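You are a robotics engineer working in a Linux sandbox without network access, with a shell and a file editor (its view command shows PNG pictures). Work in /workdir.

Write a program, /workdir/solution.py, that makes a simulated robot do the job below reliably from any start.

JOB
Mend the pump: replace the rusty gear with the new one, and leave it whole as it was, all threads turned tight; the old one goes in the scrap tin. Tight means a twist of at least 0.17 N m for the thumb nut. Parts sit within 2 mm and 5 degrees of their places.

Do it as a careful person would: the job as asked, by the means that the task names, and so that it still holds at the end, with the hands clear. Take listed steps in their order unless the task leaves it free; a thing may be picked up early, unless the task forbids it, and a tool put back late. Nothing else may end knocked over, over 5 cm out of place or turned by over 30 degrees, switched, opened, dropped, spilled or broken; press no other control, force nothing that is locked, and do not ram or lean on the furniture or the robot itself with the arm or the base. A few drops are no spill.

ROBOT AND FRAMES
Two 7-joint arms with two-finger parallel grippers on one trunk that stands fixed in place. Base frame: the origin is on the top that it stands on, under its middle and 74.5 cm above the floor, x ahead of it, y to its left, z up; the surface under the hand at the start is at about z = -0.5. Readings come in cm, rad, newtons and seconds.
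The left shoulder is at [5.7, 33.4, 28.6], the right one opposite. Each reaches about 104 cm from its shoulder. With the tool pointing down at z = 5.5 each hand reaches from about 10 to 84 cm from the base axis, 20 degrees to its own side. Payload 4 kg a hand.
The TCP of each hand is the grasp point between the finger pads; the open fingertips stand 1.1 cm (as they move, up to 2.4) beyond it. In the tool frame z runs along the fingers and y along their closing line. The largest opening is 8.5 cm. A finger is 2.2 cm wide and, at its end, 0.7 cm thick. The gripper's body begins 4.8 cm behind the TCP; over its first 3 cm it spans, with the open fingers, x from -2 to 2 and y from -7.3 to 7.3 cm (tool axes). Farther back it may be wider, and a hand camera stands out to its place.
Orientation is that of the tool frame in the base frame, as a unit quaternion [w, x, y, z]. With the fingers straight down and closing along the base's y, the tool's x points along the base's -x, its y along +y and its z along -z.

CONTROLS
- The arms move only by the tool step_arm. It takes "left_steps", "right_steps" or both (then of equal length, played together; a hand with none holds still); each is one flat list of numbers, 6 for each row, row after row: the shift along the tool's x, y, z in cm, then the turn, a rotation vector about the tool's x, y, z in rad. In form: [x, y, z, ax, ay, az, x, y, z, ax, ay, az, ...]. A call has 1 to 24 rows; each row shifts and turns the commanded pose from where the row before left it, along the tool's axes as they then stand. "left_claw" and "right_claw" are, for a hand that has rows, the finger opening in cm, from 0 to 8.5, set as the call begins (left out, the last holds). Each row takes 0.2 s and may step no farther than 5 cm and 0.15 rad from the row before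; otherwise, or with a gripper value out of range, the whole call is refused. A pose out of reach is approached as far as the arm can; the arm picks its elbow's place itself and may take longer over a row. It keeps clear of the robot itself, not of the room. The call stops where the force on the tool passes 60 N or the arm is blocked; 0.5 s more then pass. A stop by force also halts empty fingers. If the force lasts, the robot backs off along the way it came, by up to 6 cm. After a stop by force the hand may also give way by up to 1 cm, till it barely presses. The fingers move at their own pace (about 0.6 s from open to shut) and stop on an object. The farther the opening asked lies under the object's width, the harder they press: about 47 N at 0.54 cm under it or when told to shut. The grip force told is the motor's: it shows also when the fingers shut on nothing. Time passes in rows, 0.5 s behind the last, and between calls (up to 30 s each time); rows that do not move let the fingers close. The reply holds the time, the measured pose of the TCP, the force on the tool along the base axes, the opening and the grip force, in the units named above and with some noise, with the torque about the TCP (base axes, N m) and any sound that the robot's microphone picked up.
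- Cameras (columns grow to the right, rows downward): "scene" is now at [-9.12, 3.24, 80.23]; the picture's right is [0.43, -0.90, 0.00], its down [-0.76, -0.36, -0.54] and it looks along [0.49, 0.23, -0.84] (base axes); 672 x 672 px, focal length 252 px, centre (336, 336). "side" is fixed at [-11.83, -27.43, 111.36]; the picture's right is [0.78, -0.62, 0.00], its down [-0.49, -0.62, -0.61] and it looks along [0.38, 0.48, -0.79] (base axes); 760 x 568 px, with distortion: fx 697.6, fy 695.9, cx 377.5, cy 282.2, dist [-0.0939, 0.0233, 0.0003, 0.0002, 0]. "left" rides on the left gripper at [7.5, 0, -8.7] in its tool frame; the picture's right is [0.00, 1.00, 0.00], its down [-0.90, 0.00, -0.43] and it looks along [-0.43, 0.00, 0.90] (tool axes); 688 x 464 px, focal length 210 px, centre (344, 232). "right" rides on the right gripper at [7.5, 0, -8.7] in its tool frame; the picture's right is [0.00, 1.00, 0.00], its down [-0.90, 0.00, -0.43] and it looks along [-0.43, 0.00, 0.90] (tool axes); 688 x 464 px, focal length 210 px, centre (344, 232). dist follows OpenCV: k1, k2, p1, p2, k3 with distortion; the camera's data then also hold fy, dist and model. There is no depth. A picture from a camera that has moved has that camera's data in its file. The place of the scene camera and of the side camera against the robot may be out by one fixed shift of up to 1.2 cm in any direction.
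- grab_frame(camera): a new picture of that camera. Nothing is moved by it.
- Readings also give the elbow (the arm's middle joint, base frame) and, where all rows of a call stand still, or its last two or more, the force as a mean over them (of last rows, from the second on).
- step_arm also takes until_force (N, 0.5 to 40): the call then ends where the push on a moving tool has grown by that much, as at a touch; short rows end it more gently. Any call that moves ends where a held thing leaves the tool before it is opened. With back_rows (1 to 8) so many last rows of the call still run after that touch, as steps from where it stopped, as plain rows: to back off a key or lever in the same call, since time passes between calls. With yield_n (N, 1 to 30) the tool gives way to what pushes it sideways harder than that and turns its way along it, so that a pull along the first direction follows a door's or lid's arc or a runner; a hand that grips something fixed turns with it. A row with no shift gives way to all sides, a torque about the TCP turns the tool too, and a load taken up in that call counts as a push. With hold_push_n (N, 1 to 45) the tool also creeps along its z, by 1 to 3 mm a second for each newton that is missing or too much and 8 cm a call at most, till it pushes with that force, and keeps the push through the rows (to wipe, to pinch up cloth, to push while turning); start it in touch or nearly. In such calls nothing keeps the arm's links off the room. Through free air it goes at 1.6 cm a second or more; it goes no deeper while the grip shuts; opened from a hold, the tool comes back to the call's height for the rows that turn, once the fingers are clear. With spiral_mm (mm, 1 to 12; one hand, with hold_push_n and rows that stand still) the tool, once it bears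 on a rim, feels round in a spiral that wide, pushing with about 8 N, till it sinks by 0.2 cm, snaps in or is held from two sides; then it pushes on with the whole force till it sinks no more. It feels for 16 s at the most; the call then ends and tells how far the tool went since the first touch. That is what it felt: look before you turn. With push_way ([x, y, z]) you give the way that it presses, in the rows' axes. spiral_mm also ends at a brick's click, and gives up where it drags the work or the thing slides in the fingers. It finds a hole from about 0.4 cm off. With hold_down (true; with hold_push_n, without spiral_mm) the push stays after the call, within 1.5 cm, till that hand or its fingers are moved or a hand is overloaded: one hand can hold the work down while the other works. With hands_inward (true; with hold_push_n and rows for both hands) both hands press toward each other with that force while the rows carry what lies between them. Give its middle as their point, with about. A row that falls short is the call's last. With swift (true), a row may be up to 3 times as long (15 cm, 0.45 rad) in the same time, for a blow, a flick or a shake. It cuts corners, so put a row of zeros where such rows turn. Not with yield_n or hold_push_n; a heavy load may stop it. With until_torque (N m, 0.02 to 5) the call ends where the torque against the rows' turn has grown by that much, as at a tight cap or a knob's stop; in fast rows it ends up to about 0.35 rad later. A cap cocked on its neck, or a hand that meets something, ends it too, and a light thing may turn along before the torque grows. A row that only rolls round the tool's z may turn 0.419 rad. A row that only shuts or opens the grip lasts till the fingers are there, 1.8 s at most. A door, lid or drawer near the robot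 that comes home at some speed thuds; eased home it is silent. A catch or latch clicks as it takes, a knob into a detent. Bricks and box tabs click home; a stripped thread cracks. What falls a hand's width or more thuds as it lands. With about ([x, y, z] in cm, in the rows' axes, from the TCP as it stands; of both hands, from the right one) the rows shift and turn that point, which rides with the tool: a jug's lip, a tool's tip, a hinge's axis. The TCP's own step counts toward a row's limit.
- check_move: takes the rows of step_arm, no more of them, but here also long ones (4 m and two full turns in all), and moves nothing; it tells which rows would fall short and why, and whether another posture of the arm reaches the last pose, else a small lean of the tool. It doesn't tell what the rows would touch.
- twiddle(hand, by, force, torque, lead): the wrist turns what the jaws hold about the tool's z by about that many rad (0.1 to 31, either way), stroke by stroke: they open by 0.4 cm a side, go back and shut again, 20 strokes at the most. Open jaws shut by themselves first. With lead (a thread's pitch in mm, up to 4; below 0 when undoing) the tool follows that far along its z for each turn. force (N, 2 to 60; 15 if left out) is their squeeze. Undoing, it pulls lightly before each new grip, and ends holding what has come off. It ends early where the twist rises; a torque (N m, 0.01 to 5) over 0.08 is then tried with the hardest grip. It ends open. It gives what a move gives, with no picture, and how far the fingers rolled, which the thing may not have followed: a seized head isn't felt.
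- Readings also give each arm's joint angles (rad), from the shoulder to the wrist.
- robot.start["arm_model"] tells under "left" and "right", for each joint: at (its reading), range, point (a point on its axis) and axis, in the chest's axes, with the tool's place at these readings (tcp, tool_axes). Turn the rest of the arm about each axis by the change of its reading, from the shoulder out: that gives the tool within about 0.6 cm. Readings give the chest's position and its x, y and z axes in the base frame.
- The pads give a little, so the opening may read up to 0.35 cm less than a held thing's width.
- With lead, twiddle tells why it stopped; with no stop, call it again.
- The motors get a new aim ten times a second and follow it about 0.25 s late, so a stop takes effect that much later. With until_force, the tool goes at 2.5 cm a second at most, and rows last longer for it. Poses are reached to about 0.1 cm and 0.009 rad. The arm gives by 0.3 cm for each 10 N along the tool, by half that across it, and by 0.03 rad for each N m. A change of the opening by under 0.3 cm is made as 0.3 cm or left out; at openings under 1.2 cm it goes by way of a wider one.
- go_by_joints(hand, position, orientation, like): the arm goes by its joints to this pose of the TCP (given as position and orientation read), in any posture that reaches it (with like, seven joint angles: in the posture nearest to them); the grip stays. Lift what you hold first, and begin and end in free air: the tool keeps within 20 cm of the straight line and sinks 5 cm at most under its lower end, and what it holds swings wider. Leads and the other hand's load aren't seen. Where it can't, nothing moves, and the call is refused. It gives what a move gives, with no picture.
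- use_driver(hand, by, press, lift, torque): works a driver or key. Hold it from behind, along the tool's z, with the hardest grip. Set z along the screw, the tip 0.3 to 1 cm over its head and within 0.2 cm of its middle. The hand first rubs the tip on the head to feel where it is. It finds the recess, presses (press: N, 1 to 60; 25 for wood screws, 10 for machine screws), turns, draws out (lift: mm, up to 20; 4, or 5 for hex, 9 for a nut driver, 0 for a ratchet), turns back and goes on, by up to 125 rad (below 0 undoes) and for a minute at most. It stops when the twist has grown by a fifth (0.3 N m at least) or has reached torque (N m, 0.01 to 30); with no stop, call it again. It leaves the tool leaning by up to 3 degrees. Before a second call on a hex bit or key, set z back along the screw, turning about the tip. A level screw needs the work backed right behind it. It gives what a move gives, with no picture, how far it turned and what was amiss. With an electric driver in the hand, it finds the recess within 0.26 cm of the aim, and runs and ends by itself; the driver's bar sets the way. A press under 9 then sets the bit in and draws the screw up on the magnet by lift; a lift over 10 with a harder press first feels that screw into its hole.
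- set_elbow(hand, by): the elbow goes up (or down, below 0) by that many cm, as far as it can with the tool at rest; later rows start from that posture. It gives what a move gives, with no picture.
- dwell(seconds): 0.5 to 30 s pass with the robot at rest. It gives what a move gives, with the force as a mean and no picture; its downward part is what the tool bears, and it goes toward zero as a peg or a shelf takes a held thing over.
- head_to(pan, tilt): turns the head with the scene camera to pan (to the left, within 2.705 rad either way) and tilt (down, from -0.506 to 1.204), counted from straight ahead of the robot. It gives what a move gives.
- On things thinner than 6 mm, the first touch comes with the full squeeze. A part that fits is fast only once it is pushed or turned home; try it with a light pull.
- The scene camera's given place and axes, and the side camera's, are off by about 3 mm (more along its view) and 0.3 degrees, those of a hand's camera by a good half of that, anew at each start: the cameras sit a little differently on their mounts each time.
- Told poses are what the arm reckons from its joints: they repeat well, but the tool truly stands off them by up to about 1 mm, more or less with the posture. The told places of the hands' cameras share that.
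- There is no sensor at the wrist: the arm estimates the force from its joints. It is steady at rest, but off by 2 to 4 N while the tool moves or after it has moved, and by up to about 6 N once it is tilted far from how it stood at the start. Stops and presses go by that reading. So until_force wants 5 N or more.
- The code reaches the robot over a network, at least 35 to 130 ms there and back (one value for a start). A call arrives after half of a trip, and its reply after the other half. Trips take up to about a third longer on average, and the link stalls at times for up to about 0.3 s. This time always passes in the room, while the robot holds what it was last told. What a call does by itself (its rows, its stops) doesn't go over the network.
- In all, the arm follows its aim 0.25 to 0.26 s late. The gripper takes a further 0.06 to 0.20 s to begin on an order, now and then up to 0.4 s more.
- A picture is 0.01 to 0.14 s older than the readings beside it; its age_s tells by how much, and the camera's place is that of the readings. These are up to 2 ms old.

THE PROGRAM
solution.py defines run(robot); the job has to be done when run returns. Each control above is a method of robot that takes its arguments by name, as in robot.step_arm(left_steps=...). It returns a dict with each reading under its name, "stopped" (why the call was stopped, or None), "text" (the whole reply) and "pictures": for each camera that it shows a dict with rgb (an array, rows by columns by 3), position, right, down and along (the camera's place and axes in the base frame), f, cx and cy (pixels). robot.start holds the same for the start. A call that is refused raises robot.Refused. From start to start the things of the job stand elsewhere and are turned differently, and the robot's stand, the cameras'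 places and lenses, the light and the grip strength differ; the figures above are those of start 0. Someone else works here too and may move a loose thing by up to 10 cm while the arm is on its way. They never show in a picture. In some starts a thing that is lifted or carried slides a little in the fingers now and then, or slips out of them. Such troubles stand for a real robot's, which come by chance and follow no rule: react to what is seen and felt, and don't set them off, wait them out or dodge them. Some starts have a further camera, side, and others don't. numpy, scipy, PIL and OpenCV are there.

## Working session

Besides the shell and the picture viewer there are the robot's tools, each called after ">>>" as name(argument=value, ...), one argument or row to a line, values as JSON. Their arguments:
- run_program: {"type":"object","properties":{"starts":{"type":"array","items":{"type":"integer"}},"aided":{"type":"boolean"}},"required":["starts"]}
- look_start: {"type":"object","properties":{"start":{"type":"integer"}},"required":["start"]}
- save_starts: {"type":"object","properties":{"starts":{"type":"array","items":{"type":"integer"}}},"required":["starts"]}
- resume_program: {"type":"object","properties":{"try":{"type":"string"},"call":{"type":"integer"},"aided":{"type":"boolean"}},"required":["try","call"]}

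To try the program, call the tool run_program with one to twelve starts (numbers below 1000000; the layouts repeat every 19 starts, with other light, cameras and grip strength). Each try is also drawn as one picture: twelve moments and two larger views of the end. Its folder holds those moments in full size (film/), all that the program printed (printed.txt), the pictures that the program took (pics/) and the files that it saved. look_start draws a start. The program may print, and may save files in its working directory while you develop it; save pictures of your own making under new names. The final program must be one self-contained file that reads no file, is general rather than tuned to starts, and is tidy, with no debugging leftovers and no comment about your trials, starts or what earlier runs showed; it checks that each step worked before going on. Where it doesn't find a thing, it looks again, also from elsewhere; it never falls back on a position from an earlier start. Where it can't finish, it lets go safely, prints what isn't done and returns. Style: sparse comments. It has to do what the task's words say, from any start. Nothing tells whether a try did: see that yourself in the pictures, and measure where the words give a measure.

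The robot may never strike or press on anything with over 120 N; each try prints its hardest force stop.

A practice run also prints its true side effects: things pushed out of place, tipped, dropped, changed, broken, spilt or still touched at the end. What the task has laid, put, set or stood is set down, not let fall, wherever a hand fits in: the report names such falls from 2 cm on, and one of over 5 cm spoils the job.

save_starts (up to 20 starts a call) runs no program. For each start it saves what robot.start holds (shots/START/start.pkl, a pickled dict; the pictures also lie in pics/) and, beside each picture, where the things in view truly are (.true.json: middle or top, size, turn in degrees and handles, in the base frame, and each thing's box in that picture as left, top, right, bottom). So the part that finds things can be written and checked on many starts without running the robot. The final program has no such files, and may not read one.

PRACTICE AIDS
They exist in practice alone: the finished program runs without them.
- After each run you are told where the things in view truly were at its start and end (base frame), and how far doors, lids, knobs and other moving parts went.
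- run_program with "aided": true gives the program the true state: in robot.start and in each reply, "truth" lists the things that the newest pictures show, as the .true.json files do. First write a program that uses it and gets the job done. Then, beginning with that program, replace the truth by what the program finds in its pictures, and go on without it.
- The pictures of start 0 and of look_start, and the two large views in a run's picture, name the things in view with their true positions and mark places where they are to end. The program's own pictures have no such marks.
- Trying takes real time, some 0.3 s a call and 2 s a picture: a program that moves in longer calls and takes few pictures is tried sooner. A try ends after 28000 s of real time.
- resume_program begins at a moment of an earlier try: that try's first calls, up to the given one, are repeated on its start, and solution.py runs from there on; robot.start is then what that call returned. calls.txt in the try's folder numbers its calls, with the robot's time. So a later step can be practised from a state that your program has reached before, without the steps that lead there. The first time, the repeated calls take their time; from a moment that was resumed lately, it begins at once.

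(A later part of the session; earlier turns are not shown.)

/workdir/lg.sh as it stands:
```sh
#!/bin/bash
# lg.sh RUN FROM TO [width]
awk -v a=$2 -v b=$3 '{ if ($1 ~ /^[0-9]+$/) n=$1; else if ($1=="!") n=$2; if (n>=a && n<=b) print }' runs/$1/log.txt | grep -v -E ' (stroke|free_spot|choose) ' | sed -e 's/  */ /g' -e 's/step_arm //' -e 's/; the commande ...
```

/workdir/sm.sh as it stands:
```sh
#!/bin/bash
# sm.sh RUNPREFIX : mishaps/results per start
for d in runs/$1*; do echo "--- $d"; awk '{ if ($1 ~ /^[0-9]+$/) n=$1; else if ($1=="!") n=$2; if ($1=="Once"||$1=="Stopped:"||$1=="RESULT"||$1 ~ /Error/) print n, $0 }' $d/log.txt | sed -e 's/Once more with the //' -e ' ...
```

>>> run_program(
  starts=[29,5,21,1,3,6,10,11,12,14,16,18],
  aided=true,
)

```text
start 29: the program ran to its end; ended at 1576 s after 1029 calls; force stops 0; side effects: none; picture: runs/019_start29/film.png
truly, at the start (base frame, cm): drive gear middle [46.6, 15.2, 4.5], turned -150.0 degrees; new gear middle [32.1, -0.5, 3.2], turned 64.0 degrees; pump cover middle [45.0, 14.3, 5.2], turned -150.0 degrees; thumb nut middle [47.6, 18.8, 6.1], turned -49.0 degrees; thumb nut middle [50.2, 14.4, 6.1], turned -150.0 degrees; thumb nut middle [39.8, 14.3, 6.1], turned -150.0 degrees; thumb nut middle [42.4, 9.8, 6.2], turned -106.0 degrees; rusty gear middle [43.5, 13.4, 3.7], turned -135.0 degrees; pump scrap top [66.0, 24.9, 1.3], turned -150.0 degrees; leaflet middle [57.3, -9.5, 12.6], turned -150.0 degrees; pump body middle [45.0, 14.3, 3.6], turned -150.0 degrees; pump board middle [45.3, 13.9, 0.7], turned -150.0 degrees; scrap tin middle [66.0, 24.9, 2.4], turned -150.0 degrees
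truly, at the end (base frame, cm): drive gear middle [46.6, 15.2, 4.5], turned -149.0 degrees; new gear middle [43.4, 13.3, 3.7], turned -15.0 degrees; pump cover middle [45.0, 14.2, 5.2], turned -149.0 degrees; thumb nut middle [43.8, 25.8, 2.1], turned -153.0 degrees; thumb nut middle [54.4, 7.7, 2.1], turned 89.0 degrees; thumb nut middle [38.5, -0.9, 2.1], turned 121.0 degrees; thumb nut middle [44.8, 1.8, 2.1], turned -110.0 degrees; rusty gear middle [66.1, 24.8, 3.6], turned 116.0 degrees; pump scrap top [66.1, 24.9, 1.3], turned -150.0 degrees; leaflet middle [57.5, -9.7, 12.6], turned -149.0 degrees; pump body middle [45.0, 14.3, 3.6], turned -149.0 degrees; pump board middle [45.3, 13.9, 0.7], turned -150.0 degrees; scrap tin middle [66.1, 24.9, 2.4], turned -150.0 degrees
1029 calls 1575.8 s 2627 real; 11 mishaps; sag 31 78 (8, 1029) Stopped: too many mishaps with the thumb nut. Not done: refit and tighten nut 1, refit and

start 5: the program ran to its end; ended at 2020 s after 1295 calls; force stops 0; side effects: none; picture: runs/019_start5/film.png
truly, at the start (base frame, cm): drive gear middle [23.9, -8.5, 4.3], turned -82.0 degrees; new gear middle [23.8, -23.3, 3.0], turned -171.0 degrees; pump cover middle [24.1, -10.3, 5.0], turned -82.0 degrees; thumb nut middle [20.9, -6.2, 6.1], turned -98.0 degrees; thumb nut middle [26.1, -5.4, 6.0], turned -94.0 degrees; thumb nut middle [22.2, -15.1, 5.9], turned -82.0 degrees; thumb nut middle [27.3, -14.4, 5.9], turned -82.0 degrees; rusty gear middle [24.4, -12.0, 3.5], turned -67.0 degrees; pump scrap top [22.4, 13.2, 1.1], turned -82.0 degrees; leaflet middle [50.0, -6.0, 12.4], turned -83.0 degrees; scrap tin middle [22.4, 13.2, 2.2], turned -82.0 degrees; pump body middle [24.1, -10.3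, 3.4], turned -82.0 degrees; pump board middle [24.6, -10.2, 0.5], turned -82.0 degrees
truly, at the end (base frame, cm): drive gear middle [23.8, -8.6, 4.3], turned -81.0 degrees; new gear middle [24.3, -12.1, 3.5], turned 112.0 degrees; pump cover middle [24.0, -10.3, 5.0], turned -82.0 degrees; thumb nut middle [20.9, -6.2, 5.9], turned 137.0 degrees; thumb nut middle [26.0, -5.5, 5.9], turned -93.0 degrees; thumb nut middle [22.1, -15.1, 5.9], turned 138.0 degrees; thumb nut middle [27.2, -14.4, 5.9], turned 158.0 degrees; rusty gear middle [22.2, 13.3, 3.4], turned 118.0 degrees; pump scrap top [22.3, 13.2, 1.1], turned -82.0 degrees; pump body middle [24.0, -10.3, 3.4], turned -82.0 degrees; pump board middle [24.6, -10.2, 0.5], turned -82.0 degrees; leaflet middle [50.0, -6.0, 12.4], turned -83.0 degrees; scrap tin middle [22.3, 13.2, 2.2], turned -82.0 degrees
1295 calls 2019.7 s 3165 real; 0 mishaps; sag 23 6 (-5, 1294) The pump is mended.

start 21: the program ran to its end; ended at 2133 s after 1326 calls; force stops 0; side effects: none; picture: runs/019_start21/film.png
truly, at the start (base frame, cm): drive gear middle [28.0, 25.0, 4.8], turned -78.0 degrees; new gear middle [35.3, 14.5, 3.5], turned -41.0 degrees; pump cover middle [28.4, 23.2, 5.5], turned -78.0 degrees; thumb nut middle [24.9, 27.1, 6.4], turned -78.0 degrees; thumb nut middle [30.0, 28.2, 6.4], turned -78.0 degrees; thumb nut middle [26.8, 18.3, 6.5], turned -16.0 degrees; thumb nut middle [31.9, 19.4, 6.5], turned -93.0 degrees; rusty gear middle [28.8, 21.5, 4.0], turned -63.0 degrees; pump scrap top [25.0, 46.5, 1.6], turned -78.0 degrees; pump body middle [28.4, 23.2, 3.9], turned -78.0 degrees; pump board middle [28.9, 23.3, 1.0], turned -78.0 degrees; leaflet middle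 [54.0, 28.2, 13.0], turned -78.0 degrees; scrap tin middle [25.0, 46.5, 2.7], turned -78.0 degrees
truly, at the end (base frame, cm): drive gear middle [28.1, 25.1, 4.8], turned -78.0 degrees; new gear middle [28.8, 21.6, 4.0], turned 116.0 degrees; pump cover middle [28.5, 23.4, 5.5], turned -78.0 degrees; thumb nut middle [25.0, 27.2, 6.4], turned -103.0 degrees; thumb nut middle [30.1, 28.3, 6.4], turned 160.0 degrees; thumb nut middle [26.9, 18.4, 6.4], turned 91.0 degrees; thumb nut middle [31.9, 19.5, 6.4], turned 20.0 degrees; rusty gear middle [25.2, 46.4, 3.8], turned 93.0 degrees; pump scrap top [25.0, 46.6, 1.6], turned -78.0 degrees; pump body middle [28.5, 23.3, 3.9], turned -78.0 degrees; pump board middle [28.9, 23.4, 1.0], turned -78.0 degrees; scrap tin middle [25.0, 46.6, 2.7], turned -78.0 degrees; leaflet middle [54.0, 28.2, 13.0], turned -78.0 degrees
1326 calls 2133.2 s 3360 real; 1 mishaps; sag 14 6 (-17, 886) The pump is mended.

start 1: the program ran to its end; ended at 2116 s after 1313 calls; force stops 0; side effects: none; picture: runs/019_start1/film.png
truly, at the start (base frame, cm): drive gear middle [33.0, 17.8, 4.8], turned -90.0 degrees; new gear middle [43.4, 2.3, 3.6], turned -55.0 degrees; pump cover middle [33.0, 16.0, 5.6], turned -90.0 degrees; thumb nut middle [30.4, 20.6, 6.4], turned -90.0 degrees; thumb nut middle [35.6, 20.5, 6.4], turned -90.0 degrees; thumb nut middle [30.4, 11.6, 6.4], turned 5.0 degrees; thumb nut middle [35.6, 11.5, 6.4], turned -90.0 degrees; rusty gear middle [33.0, 14.2, 4.1], turned -75.0 degrees; pump scrap top [34.6, 39.5, 1.6], turned -90.0 degrees; pump body middle [33.0, 16.0, 4.0], turned -90.0 degrees; scrap tin middle [34.6, 39.5, 2.7], turned -90.0 degrees; leaflet middle [59.3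, 15.4, 13.0], turned -90.0 degrees; pump board middle [33.5, 16.0, 1.1], turned -90.0 degrees
truly, at the end (base frame, cm): drive gear middle [33.0, 17.9, 4.8], turned -91.0 degrees; new gear middle [32.9, 14.3, 4.1], turned 103.0 degrees; pump cover middle [33.0, 16.1, 5.5], turned -91.0 degrees; thumb nut middle [30.5, 20.6, 6.4], turned 130.0 degrees; thumb nut middle [35.7, 20.5, 6.4], turned 151.0 degrees; thumb nut middle [30.3, 11.6, 6.4], turned -116.0 degrees; thumb nut middle [35.5, 11.5, 6.4], turned 133.0 degrees; rusty gear middle [34.8, 39.0, 3.9], turned 75.0 degrees; pump scrap top [34.6, 39.6, 1.6], turned -90.0 degrees; pump body middle [33.0, 16.1, 4.0], turned -91.0 degrees; pump board middle [33.5, 16.1, 1.1], turned -90.0 degrees; scrap tin middle [34.6, 39.6, 2.7], turned -90.0 degrees; leaflet middle [59.3, 15.4, 13.0], turned -90.0 degrees
1313 calls 2116.5 s 3255 real; 0 mishaps; sag 13 5 (-13, 1187) The pump is mended.

start 3: the program ran to its end; ended at 2047 s after 1274 calls; force stops 0; side effects: none; picture: runs/019_start3/film.png
truly, at the start (base frame, cm): drive gear middle [32.4, 22.5, 4.9], turned -82.0 degrees; new gear middle [45.3, 16.4, 3.7], turned 145.0 degrees; pump cover middle [32.7, 20.7, 5.7], turned -82.0 degrees; thumb nut middle [29.4, 24.8, 6.5], turned -82.0 degrees; thumb nut middle [34.6, 25.6, 6.6], turned 94.0 degrees; thumb nut middle [30.7, 15.9, 6.6], turned 79.0 degrees; thumb nut middle [35.9, 16.7, 6.7], turned 143.0 degrees; rusty gear middle [32.9, 19.0, 4.2], turned -67.0 degrees; pump scrap top [30.8, 44.2, 1.7], turned -82.0 degrees; pump body middle [32.7, 20.7, 4.1], turned -82.0 degrees; scrap tin middle [30.8, 44.2, 2.8], turned -82.0 degrees; pump board middle [33.2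, 20.8, 1.2], turned -82.0 degrees; leaflet middle [58.4, 25.8, 13.1], turned -81.0 degrees
truly, at the end (base frame, cm): drive gear middle [32.5, 22.6, 4.9], turned -82.0 degrees; new gear middle [32.9, 19.0, 4.2], turned -68.0 degrees; pump cover middle [32.7, 20.8, 5.7], turned -82.0 degrees; thumb nut middle [29.5, 24.9, 6.5], turned 136.0 degrees; thumb nut middle [34.7, 25.6, 6.5], turned 81.0 degrees; thumb nut middle [30.7, 16.0, 6.5], turned 78.0 degrees; thumb nut middle [35.9, 16.7, 6.5], turned -103.0 degrees; rusty gear middle [30.9, 43.9, 4.0], turned 92.0 degrees; pump scrap top [30.8, 44.3, 1.7], turned -82.0 degrees; pump body middle [32.7, 20.8, 4.1], turned -82.0 degrees; pump board middle [33.2, 20.9, 1.2], turned -82.0 degrees; scrap tin middle [30.8, 44.3, 2.8], turned -82.0 degrees; leaflet middle [58.4, 25.8, 13.1], turned -81.0 degrees
1274 calls 2046.5 s 3279 real; 0 mishaps; sag 13 3 (-18, 1138) The pump is mended.

start 6: the program ran to its end; ended at 2045 s after 1285 calls; force stops 0; side effects: none; picture: runs/019_start6/film.png
truly, at the start (base frame, cm): drive gear middle [34.2, 11.7, 4.7], turned -120.0 degrees; new gear middle [24.6, -5.8, 3.4], turned -111.0 degrees; pump cover middle [33.3, 10.2, 5.4], turned -120.0 degrees; thumb nut middle [33.4, 15.4, 6.3], turned 42.0 degrees; thumb nut middle [37.9, 12.7, 6.4], turned 75.0 degrees; thumb nut middle [28.8, 7.6, 6.4], turned 172.0 degrees; thumb nut middle [33.3, 5.0, 6.2], turned -120.0 degrees; rusty gear middle [32.4, 8.6, 3.9], turned -105.0 degrees; pump scrap top [46.5, 29.7, 1.5], turned -120.0 degrees; leaflet middle [55.4, -4.6, 12.8], turned -120.0 degrees; pump body middle [33.3, 10.2, 3.8], turned -120.0 degrees; pump board middle [33.8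, 9.9, 0.9], turned -120.0 degrees; scrap tin middle [46.5, 29.7, 2.6], turned -120.0 degrees
truly, at the end (base frame, cm): drive gear middle [34.2, 11.8, 4.7], turned -121.0 degrees; new gear middle [32.4, 8.8, 3.9], turned 135.0 degrees; pump cover middle [33.3, 10.3, 5.4], turned -121.0 degrees; thumb nut middle [33.4, 15.5, 6.2], turned 24.0 degrees; thumb nut middle [37.9, 12.8, 6.2], turned -44.0 degrees; thumb nut middle [28.8, 7.7, 6.2], turned 157.0 degrees; thumb nut middle [33.2, 5.1, 6.2], turned 121.0 degrees; rusty gear middle [47.0, 30.3, 3.8], turned 172.0 degrees; pump scrap top [46.5, 29.7, 1.5], turned -120.0 degrees; pump body middle [33.3, 10.3, 3.8], turned -121.0 degrees; pump board middle [33.8, 10.0, 0.9], turned -120.0 degrees; scrap tin middle [46.5, 29.7, 2.6], turned -120.0 degrees; leaflet middle [55.4, -4.6, 12.8], turned -120.0 degrees
1285 calls 2044.8 s 3230 real; 0 mishaps; sag 13 5 (0, 1146) The pump is mended.

start 10: the program ran to its end; ended at 2082 s after 1317 calls; force stops 0; side effects: none; picture: runs/019_start10/film.png
truly, at the start (base frame, cm): drive gear middle [46.6, 15.2, 4.5], turned -150.0 degrees; new gear middle [32.1, -0.5, 3.2], turned 64.0 degrees; pump cover middle [45.0, 14.3, 5.2], turned -150.0 degrees; thumb nut middle [47.6, 18.8, 6.1], turned -49.0 degrees; thumb nut middle [50.2, 14.4, 6.1], turned -150.0 degrees; thumb nut middle [39.8, 14.3, 6.1], turned -150.0 degrees; thumb nut middle [42.4, 9.8, 6.2], turned -106.0 degrees; rusty gear middle [43.5, 13.4, 3.7], turned -135.0 degrees; pump scrap top [66.0, 24.9, 1.3], turned -150.0 degrees; leaflet middle [57.3, -9.5, 12.6], turned -150.0 degrees; pump body middle [45.0, 14.3, 3.6], turned -150.0 degrees; pump board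 middle [45.3, 13.9, 0.7], turned -150.0 degrees; scrap tin middle [66.0, 24.9, 2.4], turned -150.0 degrees
truly, at the end (base frame, cm): drive gear middle [46.5, 15.2, 4.5], turned -151.0 degrees; new gear middle [43.3, 13.4, 3.7], turned 15.0 degrees; pump cover middle [44.9, 14.3, 5.2], turned -150.0 degrees; thumb nut middle [47.6, 18.8, 6.1], turned -55.0 degrees; thumb nut middle [50.1, 14.3, 6.1], turned 88.0 degrees; thumb nut middle [39.7, 14.4, 6.1], turned 78.0 degrees; thumb nut middle [42.3, 9.8, 6.1], turned -132.0 degrees; rusty gear middle [66.1, 24.9, 3.6], turned 24.0 degrees; pump scrap top [66.0, 24.9, 1.3], turned -150.0 degrees; pump body middle [44.9, 14.3, 3.6], turned -150.0 degrees; pump board middle [45.2, 13.9, 0.7], turned -150.0 degrees; scrap tin middle [66.0, 24.9, 2.4], turned -150.0 degrees; leaflet middle [57.3, -9.5, 12.6], turned -150.0 degrees
1317 calls 2081.7 s 3421 real; 0 mishaps; sag 13 11 (8, 1317) The pump is mended.

start 11: the program ran to its end; ended at 2048 s after 1289 calls; force stops 0; side effects: none; picture: runs/019_start11/film.png
truly, at the start (base frame, cm): drive gear middle [39.1, 18.9, 5.0], turned -105.0 degrees; new gear middle [38.1, -4.9, 3.8], turned 76.0 degrees; pump cover middle [38.7, 17.1, 5.8], turned -105.0 degrees; thumb nut middle [37.3, 22.1, 6.6], turned -105.0 degrees; thumb nut middle [42.3, 20.8, 6.9], turned -112.0 degrees; thumb nut middle [35.0, 13.4, 6.6], turned -105.0 degrees; thumb nut middle [40.0, 12.1, 6.7], turned -124.0 degrees; rusty gear middle [38.2, 15.4, 4.3], turned -90.0 degrees; pump scrap top [46.1, 39.5, 1.8], turned -105.0 degrees; pump body middle [38.7, 17.1, 4.2], turned -105.0 degrees; pump board middle [39.1, 17.0, 1.3], turned -105.0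 degrees; leaflet middle [63.8, 10.6, 13.2], turned -105.0 degrees; scrap tin middle [46.1, 39.5, 2.9], turned -105.0 degrees
truly, at the end (base frame, cm): drive gear middle [39.2, 18.8, 5.0], turned -105.0 degrees; new gear middle [38.3, 15.3, 4.3], turned -89.0 degrees; pump cover middle [38.8, 17.0, 5.8], turned -105.0 degrees; thumb nut middle [37.4, 22.1, 6.6], turned 113.0 degrees; thumb nut middle [42.4, 20.7, 6.6], turned 127.0 degrees; thumb nut middle [35.1, 13.4, 6.6], turned 5.0 degrees; thumb nut middle [40.1, 12.0, 6.6], turned -127.0 degrees; rusty gear middle [46.1, 39.6, 4.2], turned 72.0 degrees; pump scrap top [46.1, 39.5, 1.8], turned -105.0 degrees; pump body middle [38.7, 17.0, 4.2], turned -105.0 degrees; pump board middle [39.2, 17.0, 1.3], turned -105.0 degrees; leaflet middle [63.8, 10.6, 13.2], turned -105.0 degrees; scrap tin middle [46.1, 39.5, 2.9], turned -105.0 degrees
1289 calls 2048.1 s 3274 real; 0 mishaps; sag 14 8 (-22, 1140) The pump is mended.

start 12: the program ran to its end; ended at 1118 s after 1005 calls; force stops 0; side effects: none; picture: runs/019_start12/film.png
truly, at the start (base frame, cm): drive gear middle [29.0, 26.1, 4.6], turned -82.0 degrees; new gear middle [39.5, 9.5, 3.4], turned -89.0 degrees; pump cover middle [29.2, 24.4, 5.4], turned -82.0 degrees; thumb nut middle [26.0, 28.5, 6.5], turned -131.0 degrees; thumb nut middle [31.2, 29.2, 6.5], turned -116.0 degrees; thumb nut middle [27.2, 19.6, 6.2], turned -82.0 degrees; thumb nut middle [32.4, 20.3, 6.3], turned -178.0 degrees; rusty gear middle [29.4, 22.6, 3.9], turned -67.0 degrees; pump scrap top [27.5, 47.9, 1.4], turned -82.0 degrees; scrap tin middle [27.5, 47.9, 2.5], turned -82.0 degrees; leaflet middle [54.8, 28.6, 12.8],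 turned -82.0 degrees; pump body middle [29.2, 24.4, 3.8], turned -82.0 degrees; pump board middle [29.7, 24.4, 0.9], turned -82.0 degrees
truly, at the end (base frame, cm): drive gear middle [29.0, 26.1, 4.6], turned -81.0 degrees; new gear middle [29.5, 22.6, 3.9], turned -127.0 degrees; pump cover middle [17.9, 37.2, 2.2], turned -82.0 degrees; thumb nut middle [20.0, 15.3, 2.2], turned -1.0 degrees; thumb nut middle [41.2, 18.4, 2.2], turned 2.0 degrees; thumb nut middle [26.2, 11.4, 2.2], turned 159.0 degrees; thumb nut middle [20.3, 8.7, 2.2], turned 82.0 degrees; rusty gear middle [27.7, 47.6, 3.7], turned 78.0 degrees; pump scrap top [27.5, 47.9, 1.4], turned -82.0 degrees; pump body middle [29.2, 24.4, 3.8], turned -82.0 degrees; pump board middle [29.7, 24.4, 0.9], turned -82.0 degrees; leaflet middle [54.8, 28.6, 12.8], turned -82.0 degrees; scrap tin middle [27.5, 47.9, 2.5], turned -82.0 degrees
1005 calls 1117.6 s 1963 real; 9 mishaps; sag 14 3 (-18, 267) Stopped: too many mishaps with the cover. Not done: refit the cover, refit and tighten nut

start 14: the program ran to its end; ended at 2052 s after 1279 calls; force stops 0; side effects: none; picture: runs/019_start14/film.png
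truly, at the start (base frame, cm): drive gear middle [28.7, 20.8, 4.4], turned -91.0 degrees; new gear middle [26.4, 5.4, 3.1], turned 65.0 degrees; pump cover middle [28.7, 19.0, 5.1], turned -91.0 degrees; thumb nut middle [26.1, 23.5, 6.1], turned -141.0 degrees; thumb nut middle [31.3, 23.5, 6.2], turned 63.0 degrees; thumb nut middle [26.0, 14.5, 6.0], turned -91.0 degrees; thumb nut middle [31.2, 14.5, 6.1], turned -114.0 degrees; rusty gear middle [28.6, 17.2, 3.6], turned -76.0 degrees; pump scrap top [30.5, 42.5, 1.2], turned -91.0 degrees; leaflet middle [54.5, 12.4, 12.6], turned -90.0 degrees; pump body middle [28.7, 19.0, 3.5], turned -91.0 degrees; pump board middle [29.2, 19.0, 0.6], turned -91.0 degrees; scrap tin middle [30.5, 42.5, 2.3], turned -91.0 degrees
truly, at the end (base frame, cm): drive gear middle [28.7, 20.8, 4.4], turned -92.0 degrees; new gear middle [28.6, 17.2, 3.6], turned -166.0 degrees; pump cover middle [28.7, 19.0, 5.1], turned -92.0 degrees; thumb nut middle [26.2, 23.6, 6.0], turned -33.0 degrees; thumb nut middle [31.4, 23.4, 6.0], turned 58.0 degrees; thumb nut middle [25.9, 14.6, 6.0], turned 139.0 degrees; thumb nut middle [31.1, 14.4, 6.0], turned -112.0 degrees; rusty gear middle [30.7, 42.1, 3.5], turned 59.0 degrees; pump scrap top [30.5, 42.5, 1.2], turned -91.0 degrees; pump body middle [28.6, 19.0, 3.5], turned -92.0 degrees; pump board middle [29.1, 19.0, 0.6], turned -91.0 degrees; scrap tin middle [30.5, 42.5, 2.3], turned -91.0 degrees; leaflet middle [54.5, 12.4, 12.6], turned -90.0 degrees
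1279 calls 2052.4 s 3377 real; 0 mishaps; sag 13 3 (-10, 844) The pump is mended.

start 16: the program ran to its end; ended at 2079 s after 1309 calls; force stops 0; side effects: none; picture: runs/019_start16/film.png
truly, at the start (base frame, cm): drive gear middle [22.9, -10.7, 4.2], turned -83.0 degrees; new gear middle [36.0, -19.8, 3.0], turned 103.0 degrees; pump cover middle [23.2, -12.5, 5.0], turned -83.0 degrees; thumb nut middle [20.0, -8.4, 5.9], turned 74.0 degrees; thumb nut middle [25.1, -7.7, 5.8], turned -83.0 degrees; thumb nut middle [21.2, -17.3, 6.0], turned -66.0 degrees; thumb nut middle [26.3, -16.6, 5.8], turned -83.0 degrees; rusty gear middle [23.4, -14.3, 3.5], turned -68.0 degrees; pump scrap top [21.6, 11.0, 1.0], turned -83.0 degrees; leaflet middle [49.8, -10.1, 12.4], turned -82.0 degrees; scrap tin middle [21.6, 11.0, 2.1], turned -83.0 degrees; pump body middle [23.2, -12.5, 3.4], turned -83.0 degrees
truly, at the end (base frame, cm): drive gear middle [23.0, -10.8, 4.2], turned -83.0 degrees; new gear middle [23.4, -14.4, 3.5], turned -38.0 degrees; pump cover middle [23.2, -12.6, 5.0], turned -83.0 degrees; thumb nut middle [20.1, -8.4, 5.8], turned 56.0 degrees; thumb nut middle [25.2, -7.8, 5.8], turned 138.0 degrees; thumb nut middle [21.2, -17.4, 5.8], turned -84.0 degrees; thumb nut middle [26.3, -16.7, 5.8], turned 154.0 degrees; rusty gear middle [21.6, 11.0, 3.4], turned 58.0 degrees; pump scrap top [21.6, 10.9, 1.0], turned -83.0 degrees; pump body middle [23.2, -12.6, 3.4], turned -83.0 degrees; pump board middle [23.7, -12.5, 0.5], turned -83.0 degrees; leaflet middle [49.8, -10.1, 12.4], turned -82.0 degrees; scrap tin middle [21.6, 10.9, 2.1], turned -83.0 degrees
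1309 calls 2079.1 s 3251 real; 0 mishaps; sag 14 5 (-4, 1308) The pump is mended.

start 18: the program ran to its end; ended at 2054 s after 1291 calls; force stops 0; side effects: none; picture: runs/019_start18/film.png
truly, at the start (base frame, cm): drive gear middle [30.3, 21.7, 4.4], turned -81.0 degrees; new gear middle [39.5, 25.0, 3.1], turned 108.0 degrees; pump cover middle [30.6, 19.9, 5.1], turned -81.0 degrees; thumb nut middle [27.3, 24.0, 6.0], turned -81.0 degrees; thumb nut middle [32.5, 24.8, 6.2], turned 136.0 degrees; thumb nut middle [28.8, 15.1, 6.2], turned 150.0 degrees; thumb nut middle [33.9, 15.9, 6.2], turned 54.0 degrees; rusty gear middle [30.9, 18.1, 3.6], turned -66.0 degrees; pump scrap top [28.4, 43.4, 1.2], turned -81.0 degrees; pump body middle [30.6, 19.9, 3.5], turned -81.0 degrees; pump board middle [31.1, 20.0, 0.6], turned -81.0 degrees; leaflet middle [56.3, 24.0, 12.6], turned -81.0 degrees; scrap tin middle [28.4, 43.4, 2.3], turned -81.0 degrees
truly, at the end (base frame, cm): drive gear middle [30.4, 21.8, 4.4], turned -80.0 degrees; new gear middle [31.0, 18.3, 3.6], turned -97.0 degrees; pump cover middle [30.7, 20.1, 5.1], turned -82.0 degrees; thumb nut middle [27.4, 24.1, 6.0], turned 145.0 degrees; thumb nut middle [32.5, 24.9, 6.0], turned -116.0 degrees; thumb nut middle [28.8, 15.2, 6.0], turned -100.0 degrees; thumb nut middle [33.9, 16.0, 6.0], turned 155.0 degrees; rusty gear middle [28.6, 42.9, 3.4], turned 81.0 degrees; pump scrap top [28.4, 43.4, 1.2], turned -81.0 degrees; pump body middle [30.7, 20.0, 3.5], turned -81.0 degrees; pump board middle [31.1, 20.1, 0.6], turned -81.0 degrees; scrap tin middle [28.4, 43.4, 2.3], turned -81.0 degrees; leaflet middle [56.3, 24.0, 12.6], turned -81.0 degrees
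1291 calls 2054.2 s 3212 real; 0 mishaps; sag 13 3 (-17, 854) The pump is mended.
```

```bash
cd /workdir; ./sm.sh 019 140 | grep -v -B0 '^$' ; ./lg.sh 019_start12 655 780 200
```

```text
--- runs/019_start1
--- runs/019_start10
--- runs/019_start11
--- runs/019_start12
617x new gear: the new gear needs a fresh grip.
8x 716 cover: no pose for the hand is in reach.
1003x Stopped: too many mishaps with the cover. Not done: refit the cover, refit and tighten nut 1, refit and tighten nut 2, refit and tighte
--- runs/019_start14
--- runs/019_start16
--- runs/019_start18
--- runs/019_start21
601x new gear: out of reach.
--- runs/019_start29
525x cover: the cover slipped out.
2x 668 new gear: the new gear needs a fresh grip.
8x 941 thumb nut: out of reach.
1013x Stopped: too many mishaps with the thumb nut. Not done: refit and tighten nut 1, refit and tighten nut 2, refit and tighten nut 3, refi
--- runs/019_start3
--- runs/019_start5
--- runs/019_start6
 ! 657 stopped in row 4 (right hand): touch
657 t988 lower -> -0.10 d [-0. 0.] z 5.80 F [ 2.2 0. -0.7] Tz 0.26 w 1.21 j [-0.02 0.01 0.49]
673 t1006 track -> True <[29.21 24.38 1.03] yaw -82.0 tilt 0.0>
673 t1006 rise -> 0.19 
 true [([29.5, 22.6, 3.9], -127.0, 0)]
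673 t1006 bring [new gear fit_gear] -> None 
== [cover fit_cover]
686 t1020 recognise [cover [V V V] [17.85 37.28 1.92] [0]] -> [0.87 <[17.87 37.22 1.03] yaw 98.2 tilt 0.0>] 
686 t1020 find -> <[17.87 37.22 1.03] yaw 98.2 tilt 0.0> 
 true [([17.9, 37.2, 2.2], -82.0, 0)]
 ! 687 check_move right hand would fall short: row 5, 6 (row 5: the arm would meet the robot's body; short by 1.5 cm and 0.175 rad; no clear posture reaches the last pose from here; it does with the t
 ! 688 check_move right hand would fall short: row 12, 13 (row 12: the arm would meet the robot's body; short by 1.3 cm and 0.401 rad; no clear posture reaches the last pose from here; it does with th
 ! 689 check_move right hand would fall short: row 5, 6 (row 5: the arm would meet the robot's body; short by 1.5 cm and 0.175 rad; no clear posture reaches the last pose from here; it does with the t
 ! 690 check_move right hand would fall short: row 7, 8 (row 7: the arm would meet the robot's body; short by 0.5 cm and 0.07 rad; no clear posture reaches the last pose from here; it does with the to
 ! 691 check_move right hand would fall short: row 6, 7 (row 6: the arm would meet the robot's body; short by 1.2 cm and 0.157 rad; no clear posture reaches the last pose from here; it does with the t
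 ! 692 check_move right hand would fall short: row 12, 13 (row 12: the arm would meet the robot's body; short by 1.3 cm and 0.401 rad; no clear posture reaches the last pose from here; it does with th
 ! 693 check_move right hand would fall short: row 5, 6 (row 5: the arm would meet the robot's body; short by 1.5 cm and 0.175 rad; no clear posture reaches the last pose from here; it does with the t
 ! 694 check_move right hand would fall short: row 13, 14 (row 13: the arm would meet the robot's body; short by 0.8 cm and 0.262 rad; no clear posture reaches the last pose from here; it does with th
 ! 695 check_move right hand would fall short: row 7, 8 (row 7: the arm would meet the robot's body; short by 0.9 cm and 0.122 rad; no clear posture reaches the last pose from here; it does with the t
 ! 696 check_move right hand would fall short: row 12, 13 (row 12: the arm would meet the robot's body; short by 1.3 cm and 0.401 rad; no clear posture reaches the last pose from here; it does with th
 ! 697 check_move right hand would fall short: row 7, 8 (row 7: the arm would meet the robot's body; short by 0.5 cm and 0.07 rad; no clear posture reaches the last pose from here; it does with the to
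 ! 698 check_move right hand would fall short: row 5, 6 (row 5: the arm would meet the robot's body; short by 1.5 cm and 0.175 rad; no clear posture reaches the last pose from here; it does with the t
 ! 699 check_move right hand would fall short: row 13, 14 (row 13: the arm would meet the robot's body; short by 0.8 cm and 0.262 rad; no clear posture reaches the last pose from here; it does with th
 ! 700 check_move right hand would fall short: row 6, 7 (row 6: the arm would meet the robot's body; short by 1.4 cm and 0.175 rad; no clear posture reaches the last pose from here; it does with the t
 ! 701 check_move right hand would fall short: row 12, 13 (row 12: the arm would meet the robot's body; short by 1.3 cm and 0.401 rad; no clear posture reaches the last pose from here; it does with th
 ! 702 check_move right hand would fall short: row 7, 8 (row 7: the arm would meet the robot's body; short by 0.5 cm and 0.07 rad; no clear posture reaches the last pose from here; it does with the to
 ! 703 check_move right hand would fall short: row 13, 14 (row 13: the arm would meet the robot's body; short by 1.0 cm and 0.314 rad; no clear posture reaches the last pose from here; it does with th
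 ! 704 check_move right hand would fall short: row 5, 6 (row 5: the arm would meet the robot's body; short by 1.5 cm and 0.175 rad; no clear posture reaches the last pose from here; it does with the t
 ! 705 check_move right hand would fall short: row 6, 7 (row 6: the arm would meet the robot's body; short by 1.2 cm and 0.157 rad; no clear posture reaches the last pose from here; it does with the t
 ! 706 check_move right hand would fall short: row 3, 4, 5, 6, 7 (row 3: joint 4 at its end (1 is at the shoulder); short by 1.1 cm and 0.122 rad; no clear posture reaches the last pose from here)
 ! 707 check_move right hand would fall short: row 12, 13 (row 12: the arm would meet the robot's body; short by 1.3 cm and 0.401 rad; no clear posture reaches the last pose from here; it does with th
 ! 708 check_move right hand would fall short: row 13, 14 (row 13: the arm would meet the robot's body; short by 0.8 cm and 0.262 rad; no clear posture reaches the last pose from here; it does with th
 ! 709 check_move right hand would fall short: row 6, 7, 8, 9, 10, 11, 12, 13, 14 (row 6: joint 4 at its end (1 is at the shoulder); short by 1.5 cm and 0.419 rad; no clear posture reaches the last po
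 ! 710 check_move right hand would fall short: row 7, 8 (row 7: the arm would meet the robot's body; short by 0.5 cm and 0.07 rad; no clear posture reaches the last pose from here; it does with the to
 ! 711 check_move right hand would fall short: row 5, 6 (row 5: the arm would meet the robot's body; short by 1.5 cm and 0.175 rad; no clear posture reaches the last pose from here; it does with the t
 ! 712 check_move right hand would fall short: row 3, 4, 5, 6, 7 (row 3: joint 4 at its end (1 is at the shoulder); short by 1.1 cm and 0.122 rad; no clear posture reaches the last pose from here)
 ! 713 check_move right hand would fall short: row 7, 8 (row 7: the arm would meet the robot's body; short by 1.2 cm and 0.14 rad; no clear posture reaches the last pose from here; it does with the to
 ! 714 check_move right hand would fall short: row 13, 14 (row 13: the arm would meet the robot's body; short by 0.8 cm and 0.262 rad; no clear posture reaches the last pose from here; it does with th
 ! 715 check_move right hand would fall short: row 12, 13 (row 12: the arm would meet the robot's body; short by 1.3 cm and 0.401 rad; no clear posture reaches the last pose from here; it does with th
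 ! 716 check_move right hand would fall short: row 5, 6, 7, 8, 9, 10, 11, 12, 13, 14 (row 5: joint 4 at its end (1 is at the shoulder); short by 0.8 cm and 0.209 rad; no clear posture reaches the last
Once more with the cover: no pose for the hand is in reach.
727 t1033 recognise [cover [V V V] [17.87 37.22 1.83] [0]] -> [0.87 <[17.87 37.24 1.01] yaw 98.2 tilt 0.0>] 
727 t1033 find -> <[17.87 37.24 1.01] yaw 98.2 tilt 0.0> 
 true [([17.9, 37.2, 2.2], -82.0, 0)]
 ! 728 check_move right hand would fall short: row 3, 4 (row 3: the arm would meet the robot's body; short by 2.9 cm and 0.14 rad; no clear posture reaches the last pose from here; it does with the to
 ! 729 check_move right hand would fall short: row 6, 7 (row 6: the arm would meet the robot's body; short by 2.3 cm and 0.314 rad; no clear posture reaches the last pose from here; it does with the t
 ! 730 check_move right hand would fall short: row 3, 4 (row 3: the arm would meet the robot's body; short by 2.9 cm and 0.14 rad; no clear posture reaches the last pose from here; it does with the to
 ! 731 check_move right hand would fall short: row 5, 6 (row 5: the arm would meet the robot's body; short by 0.9 cm and 0.087 rad; no clear posture reaches the last pose from here; it does with the t
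 ! 732 check_move right hand would fall short: row 4, 5 (row 4: the arm would meet the robot's body; short by 2.2 cm and 0.14 rad; no clear posture reaches the last pose from here; it does with the to
 ! 733 check_move right hand would fall short: row 6, 7 (row 6: the arm would meet the robot's body; short by 2.3 cm and 0.314 rad; no clear posture reaches the last pose from here; it does with the t
 ! 734 check_move right hand would fall short: row 3, 4 (row 3: the arm would meet the robot's body; short by 2.9 cm and 0.14 rad; no clear posture reaches the last pose from here; it does with the to
 ! 735 check_move right hand would fall short: row 7, 8 (row 7: the arm would meet the robot's body; short by 1.3 cm and 0.209 rad; no clear posture reaches the last pose from here; it does with the t
 ! 736 check_move right hand would fall short: row 5, 6 (row 5: the arm would meet the robot's body; short by 1.6 cm and 0.122 rad; no clear posture reaches the last pose from here; it does with the t
 ! 737 check_move right hand would fall short: row 6, 7 (row 6: the arm would meet the robot's body; short by 2.3 cm and 0.314 rad; no clear posture reaches the last pose from here; it does with the t
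 ! 738 check_move right hand would fall short: row 5, 6 (row 5: the arm would meet the robot's body; short by 0.9 cm and 0.087 rad; no clear posture reaches the last pose from here; it does with the t
 ! 739 check_move right hand would fall short: row 3, 4 (row 3: the arm would meet the robot's body; short by 2.9 cm and 0.14 rad; no clear posture reaches the last pose from here; it does with the to
 ! 740 check_move right hand would fall short: row 7, 8 (row 7: the arm would meet the robot's body; short by 1.3 cm and 0.209 rad; no clear posture reaches the last pose from here; it does with the t
 ! 741 check_move right hand would fall short: row 4, 5 (row 4: the arm would meet the robot's body; short by 2.2 cm and 0.122 rad; no clear posture reaches the last pose from here; it does with the t
 ! 742 check_move right hand would fall short: row 6, 7 (row 6: the arm would meet the robot's body; short by 2.3 cm and 0.314 rad; no clear posture reaches the last pose from here; it does with the t
 ! 743 check_move right hand would fall short: row 5, 6 (row 5: the arm would meet the robot's body; short by 0.9 cm and 0.087 rad; no clear posture reaches the last pose from here; it does with the t
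 ! 744 check_move right hand would fall short: row 7, 8 (row 7: the arm would meet the robot's body; short by 1.6 cm and 0.262 rad; no clear posture reaches the last pose from here; it does with the t
 ! 745 check_move right hand would fall short: row 3, 4 (row 3: the arm would meet the robot's body; short by 2.9 cm and 0.14 rad; no clear posture reaches the last pose from here; it does with the to
 ! 746 check_move right hand would fall short: row 4, 5 (row 4: the arm would meet the robot's body; short by 2.2 cm and 0.14 rad; no clear posture reaches the last pose from here; it does with the to
 ! 747 check_move right hand would fall short: row 3, 4, 5 (row 3: joint 4 at its end (1 is at the shoulder); short by 3.8 cm and 0.209 rad; no clear posture reaches the last pose from here)
 ! 748 check_move right hand would fall short: row 6, 7 (row 6: the arm would meet the robot's body; short by 2.3 cm and 0.314 rad; no clear posture reaches the last pose from here; it does with the t
 ! 749 check_move right hand would fall short: row 7, 8 (row 7: the arm would meet the robot's body; short by 1.3 cm and 0.209 rad; no clear posture reaches the last pose from here; it does with the t
 ! 750 check_move right hand would fall short: row 4, 5, 6, 7, 8 (row 4: joint 4 at its end (1 is at the shoulder); short by 0.9 cm and 0.122 rad; no clear posture reaches the last pose from here)
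 ! 751 check_move right hand would fall short: row 5, 6 (row 5: the arm would meet the robot's body; short by 0.9 cm and 0.087 rad; no clear posture reaches the last pose from here; it does with the t
 ! 752 check_move right hand would fall short: row 3, 4 (row 3: the arm would meet the robot's body; short by 2.9 cm and 0.14 rad; no clear posture reaches the last pose from here; it does with the to
 ! 753 check_move right hand would fall short: row 3, 4, 5 (row 3: joint 4 at its end (1 is at the shoulder); short by 3.8 cm and 0.209 rad; no clear posture reaches the last pose from here)
 ! 754 check_move right hand would fall short: row 4, 5 (row 4: the arm would meet the robot's body; short by 1.9 cm and 0.122 rad; no clear posture reaches the last pose from here; it does with the t
 ! 755 check_move right hand would fall short: row 7, 8 (row 7: the arm would meet the robot's body; short by 1.3 cm and 0.209 rad; no clear posture reaches the last pose from here; it does with the t
 ! 756 check_move right hand would fall short: row 6, 7 (row 6: the arm would meet the robot's body; short by 2.3 cm and 0.314 rad; no clear posture reaches the last pose from here; it does with the t
 ! 757 check_move right hand would fall short: row 4, 5, 6, 7, 8 (row 4: joint 4 at its end (1 is at the shoulder); short by 1.6 cm and 0.227 rad; no clear posture reaches the last pose from here)
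Once more with the cover: no pose for the hand is in reach.
768 t1046 recognise [cover [V V V] [17.87 37.24 1.81] [0]] -> [0.87 <[17.87 37.23 1.01] yaw 98.2 tilt 0.0>] 
768 t1046 find -> <[17.87 37.23 1.01] yaw 98.2 tilt 0.0> 
 true [([17.9, 37.2, 2.2], -82.0, 0)]
 ! 769 check_move right hand would fall short: row 5, 6 (row 5: the arm would meet the robot's body; short by 1.5 cm and 0.175 rad; no clear posture reaches the last pose from here; it does with the t
 ! 770 check_move right hand would fall short: row 12, 13 (row 12: the arm would meet the robot's body; short by 1.3 cm and 0.401 rad; no clear posture reaches the last pose from here; it does with th
 ! 771 check_move right hand would fall short: row 5, 6 (row 5: the arm would meet the robot's body; short by 1.5 cm and 0.175 rad; no clear posture reaches the last pose from here; it does with the t
 ! 772 check_move right hand would fall short: row 7, 8 (row 7: the arm would meet the robot's body; short by 0.5 cm and 0.07 rad; no clear posture reaches the last pose from here; it does with the to
 ! 773 check_move right hand would fall short: row 6, 7 (row 6: the arm would meet the robot's body; short by 1.3 cm and 0.175 rad; no clear posture reaches the last pose from here; it does with the t
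 ! 774 check_move right hand would fall short: row 12, 13 (row 12: the arm would meet the robot's body; short by 1.3 cm and 0.401 rad; no clear posture reaches the last pose from here; it does with th
 ! 775 check_move right hand would fall short: row 5, 6 (row 5: the arm would meet the robot's body; short by 1.5 cm and 0.175 rad; no clear posture reaches the last pose from here; it does with the t
 ! 776 check_move right hand would fall short: row 13, 14 (row 13: the arm would meet the robot's body; short by 0.8 cm and 0.262 rad; no clear posture reaches the last pose from here; it does with th
 ! 777 check_move right hand would fall short: row 7, 8 (row 7: the arm would meet the robot's body; short by 0.9 cm and 0.122 rad; no clear posture reaches the last pose from here; it does with the t
 ! 778 check_move right hand would fall short: row 12, 13 (row 12: the arm would meet the robot's body; short by 1.3 cm and 0.401 rad; no clear posture reaches the last pose from here; it does with th
 ! 779 check_move right hand would fall short: row 7, 8 (row 7: the arm would meet the robot's body; short by 0.5 cm and 0.07 rad; no clear posture reaches the last pose from here; it does with the to
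 ! 780 check_move right hand would fall short: row 5, 6 (row 5: the arm would meet the robot's body; short by 1.5 cm and 0.175 rad; no clear posture reaches the last pose from here; it does with the t
```

```bash
cd /workdir && ./lg.sh 019_start29 690 900 190
```

```text
 ! 693 set_elbow left hand out of reach, approached as far as the arm can: row 1
702 t1125 recognise [new gear [V V V] [35.66 2.5 2.72] [0]] -> [0.55 <[35.67 1.12 1.03] yaw 18.0 tilt 28.8>] 
702 t1125 find -> <[35.67 1.12 1.03] yaw 18.0 tilt 28.8> 
 true [([35.8, 2.3, 3.1], 47.0, 30)]
718 t1149 take_up -> None hold <[0. 0. 5.4] yaw -115.3 tilt 180.0> slid False
 true [([35.8, 2.3, 3.1], 47.0, 30)]
 ! 723 set_elbow left hand out of reach, approached as far as the arm can: row 1
730 t1165 check_hold [] -> V hold <[0. 0. 5.4] yaw -115.3 tilt 180.0> slid False
730 t1165 track -> True <[44.99 14.27 0.87] yaw -149.3 tilt 0.0>
 ! 735 stopped in row 14 (left hand): touch
 ! 736 stopped in row 3 (left hand): touch
736 t1174 lower -> 1.71 d [-0.01 -0.11] z 7.61 F [-1.6 -0.2 0.7] Tz 0.14 w 1.16 j [ 1.4 2.05 -2.96]
 ! 738 the left tool went since the first touch: [0.28, 0.08, -0.99] | stopped in row 2 (left hand): it sank and bears again, or is held from two sides
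738 t1185 coax -> 0.67 d [0.3 0.02] z 6.57 F [-0.2 0.8 1.7] Tz 0.05 w 1.16 j [ 1.36 2.06 -2.95]
 ! 739 set_elbow left hand out of reach, approached as far as the arm can: row 1
 ! 741 set_elbow left hand out of reach, approached as far as the arm can: row 1
 ! 743 set_elbow left hand out of reach, approached as far as the arm can: row 1
 ! 745 set_elbow left hand out of reach, approached as far as the arm can: row 1
749 t1196 check_hold [] -> V hold <[0. 0. 5.4] yaw -115.3 tilt 180.0> slid False
749 t1196 track -> True <[44.98 14.26 0.87] yaw -149.3 tilt 0.0>
 ! 752 stopped in row 15 (left hand): touch
 ! 753 stopped in row 4 (left hand): touch
753 t1203 lower -> 1.50 d [0.08 0.02] z 7.40 F [-1.5 -0.1 2.1] Tz 0.06 w 1.16 j [ 1.38 2.05 -2.96]
 ! 755 the left tool went since the first touch: [0.28, 0.15, -0.83] | stopped in row 2 (left hand): it sank and bears again, or is held from two sides
755 t1213 coax -> 0.67 d [0.3 0.14] z 6.57 F [-0.7 -0.8 3.3] Tz 0.13 w 1.16 j [ 1.36 2.04 -2.96]
 ! 756 set_elbow left hand out of reach, approached as far as the arm can: row 1
759 t1217 check_hold [] -> V hold <[0. 0. 5.4] yaw -115.3 tilt 180.0> slid False
 ! 761 set_elbow left hand out of reach, approached as far as the arm can: row 1
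 ! 763 set_elbow left hand out of reach, approached as far as the arm can: row 1
 ! 767 stopped in row 10 (left hand): touch
767 t1229 lower -> -0.10 d [0.05 0.02] z 5.30 F [-1.3 -1.1 2.9] Tz 0.08 w 1.16 j [ 1.19 2.1 -2.73]
Once more with the new gear: the new gear needs a fresh grip.
 ! 773 set_elbow left hand out of reach, approached as far as the arm can: row 1
 ! 775 set_elbow left hand out of reach, approached as far as the arm can: row 1
 ! 776 left hand out of reach, approached as far as the arm can: row 1 (row 1: joint 6, 7 at its end (1 is at the shoulder); short by 0.3 cm and 0.14 rad)
 ! 780 set_elbow left hand out of reach, approached as far as the arm can: row 1
791 t1257 recognise [new gear [V V V] [30.79 12.39 2.62] [0]] -> [0.53 <[30.08 12.37 0.82] yaw -2.9 tilt 0.0>] 
791 t1257 find -> <[30.08 12.37 0.82] yaw -2.9 tilt 0.0> 
 true [([30.1, 12.4, 3.2], 147.0, 0)]
804 t1275 take_up -> None hold <[-0. 0. 5.4] yaw -160.7 tilt 180.0> slid False
 true [([30.1, 12.3, 3.2], 147.0, 1)]
 ! 810 set_elbow left hand out of reach, approached as far as the arm can: row 1
817 t1292 check_hold [] -> V hold <[-0. 0. 5.4] yaw -160.7 tilt 180.0> slid False
817 t1292 track -> True <[44.94 14.25 0.87] yaw -149.1 tilt 0.0>
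 ! 821 stopped in row 3 (left hand): touch
821 t1301 lower -> -0.09 d [ 0. -0.] z 5.81 F [-1.4 0.9 1.3] Tz 0.22 w 1.19 j [ 1.79 1.77 -3.04]
 ! 825 set_elbow left hand out of reach, approached as far as the arm can: row 1
 ! 827 set_elbow left hand out of reach, approached as far as the arm can: row 1
 ! 828 left hand out of reach, approached as far as the arm can: row 1 (row 1: joint 6, 7 at its end (1 is at the shoulder); short by 0.2 cm and 0.07 rad)
 ! 832 set_elbow left hand out of reach, approached as far as the arm can: row 1
841 t1322 track -> True <[44.99 14.27 0.87] yaw -149.2 tilt 0.0>
841 t1322 rise -> 0.16 
 true [([43.4, 13.3, 3.7], -15.0, 0)]
841 t1322 bring [new gear fit_gear] -> None 
== [cover fit_cover]
 ! 852 left hand out of reach, approached as far as the arm can: row 6 (row 6: the arm would meet the robot's body; short by 0.1 cm and 0.052 rad)
855 t1339 recognise [cover [V V V] [21.17 -3.32 1.87] [0]] -> [0.87 <[21.2 -3.38 0.84] yaw 30.4 tilt 0.0>] 
855 t1339 find -> <[21.2 -3.38 0.84] yaw 30.4 tilt 0.0> 
 true [([21.2, -3.4, 2.0], -150.0, 0)]
 ! 856 check_move left hand would fall short: row 2, 3, 4 (row 2: the arm would meet the robot's body; short by 0.9 cm and 0.454 rad; another posture of the arm reaches the last pose)
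 ! 858 set_elbow left hand out of reach, approached as far as the arm can: row 1
873 t1362 take_up -> None hold <[-0. 0. 3.45] yaw 0.0 tilt 180.0> slid False
 true [([21.2, -3.4, 2.0], -149.0, 0)]
880 t1369 check_hold [] -> V hold <[-0. 0. 3.45] yaw 0.0 tilt 180.0> slid False
 ! 885 stopped in row 7 (left hand): touch
 ! 887 stopped in row 3 (left hand): touch
887 t1383 lower -> -0.03 d [ 0.04 -0.02] z 6.62 F [-1.8 -1.2 0. ] Tz -0.02 w 2.41 j [ 0.47 2.73 -0.6 ]
```

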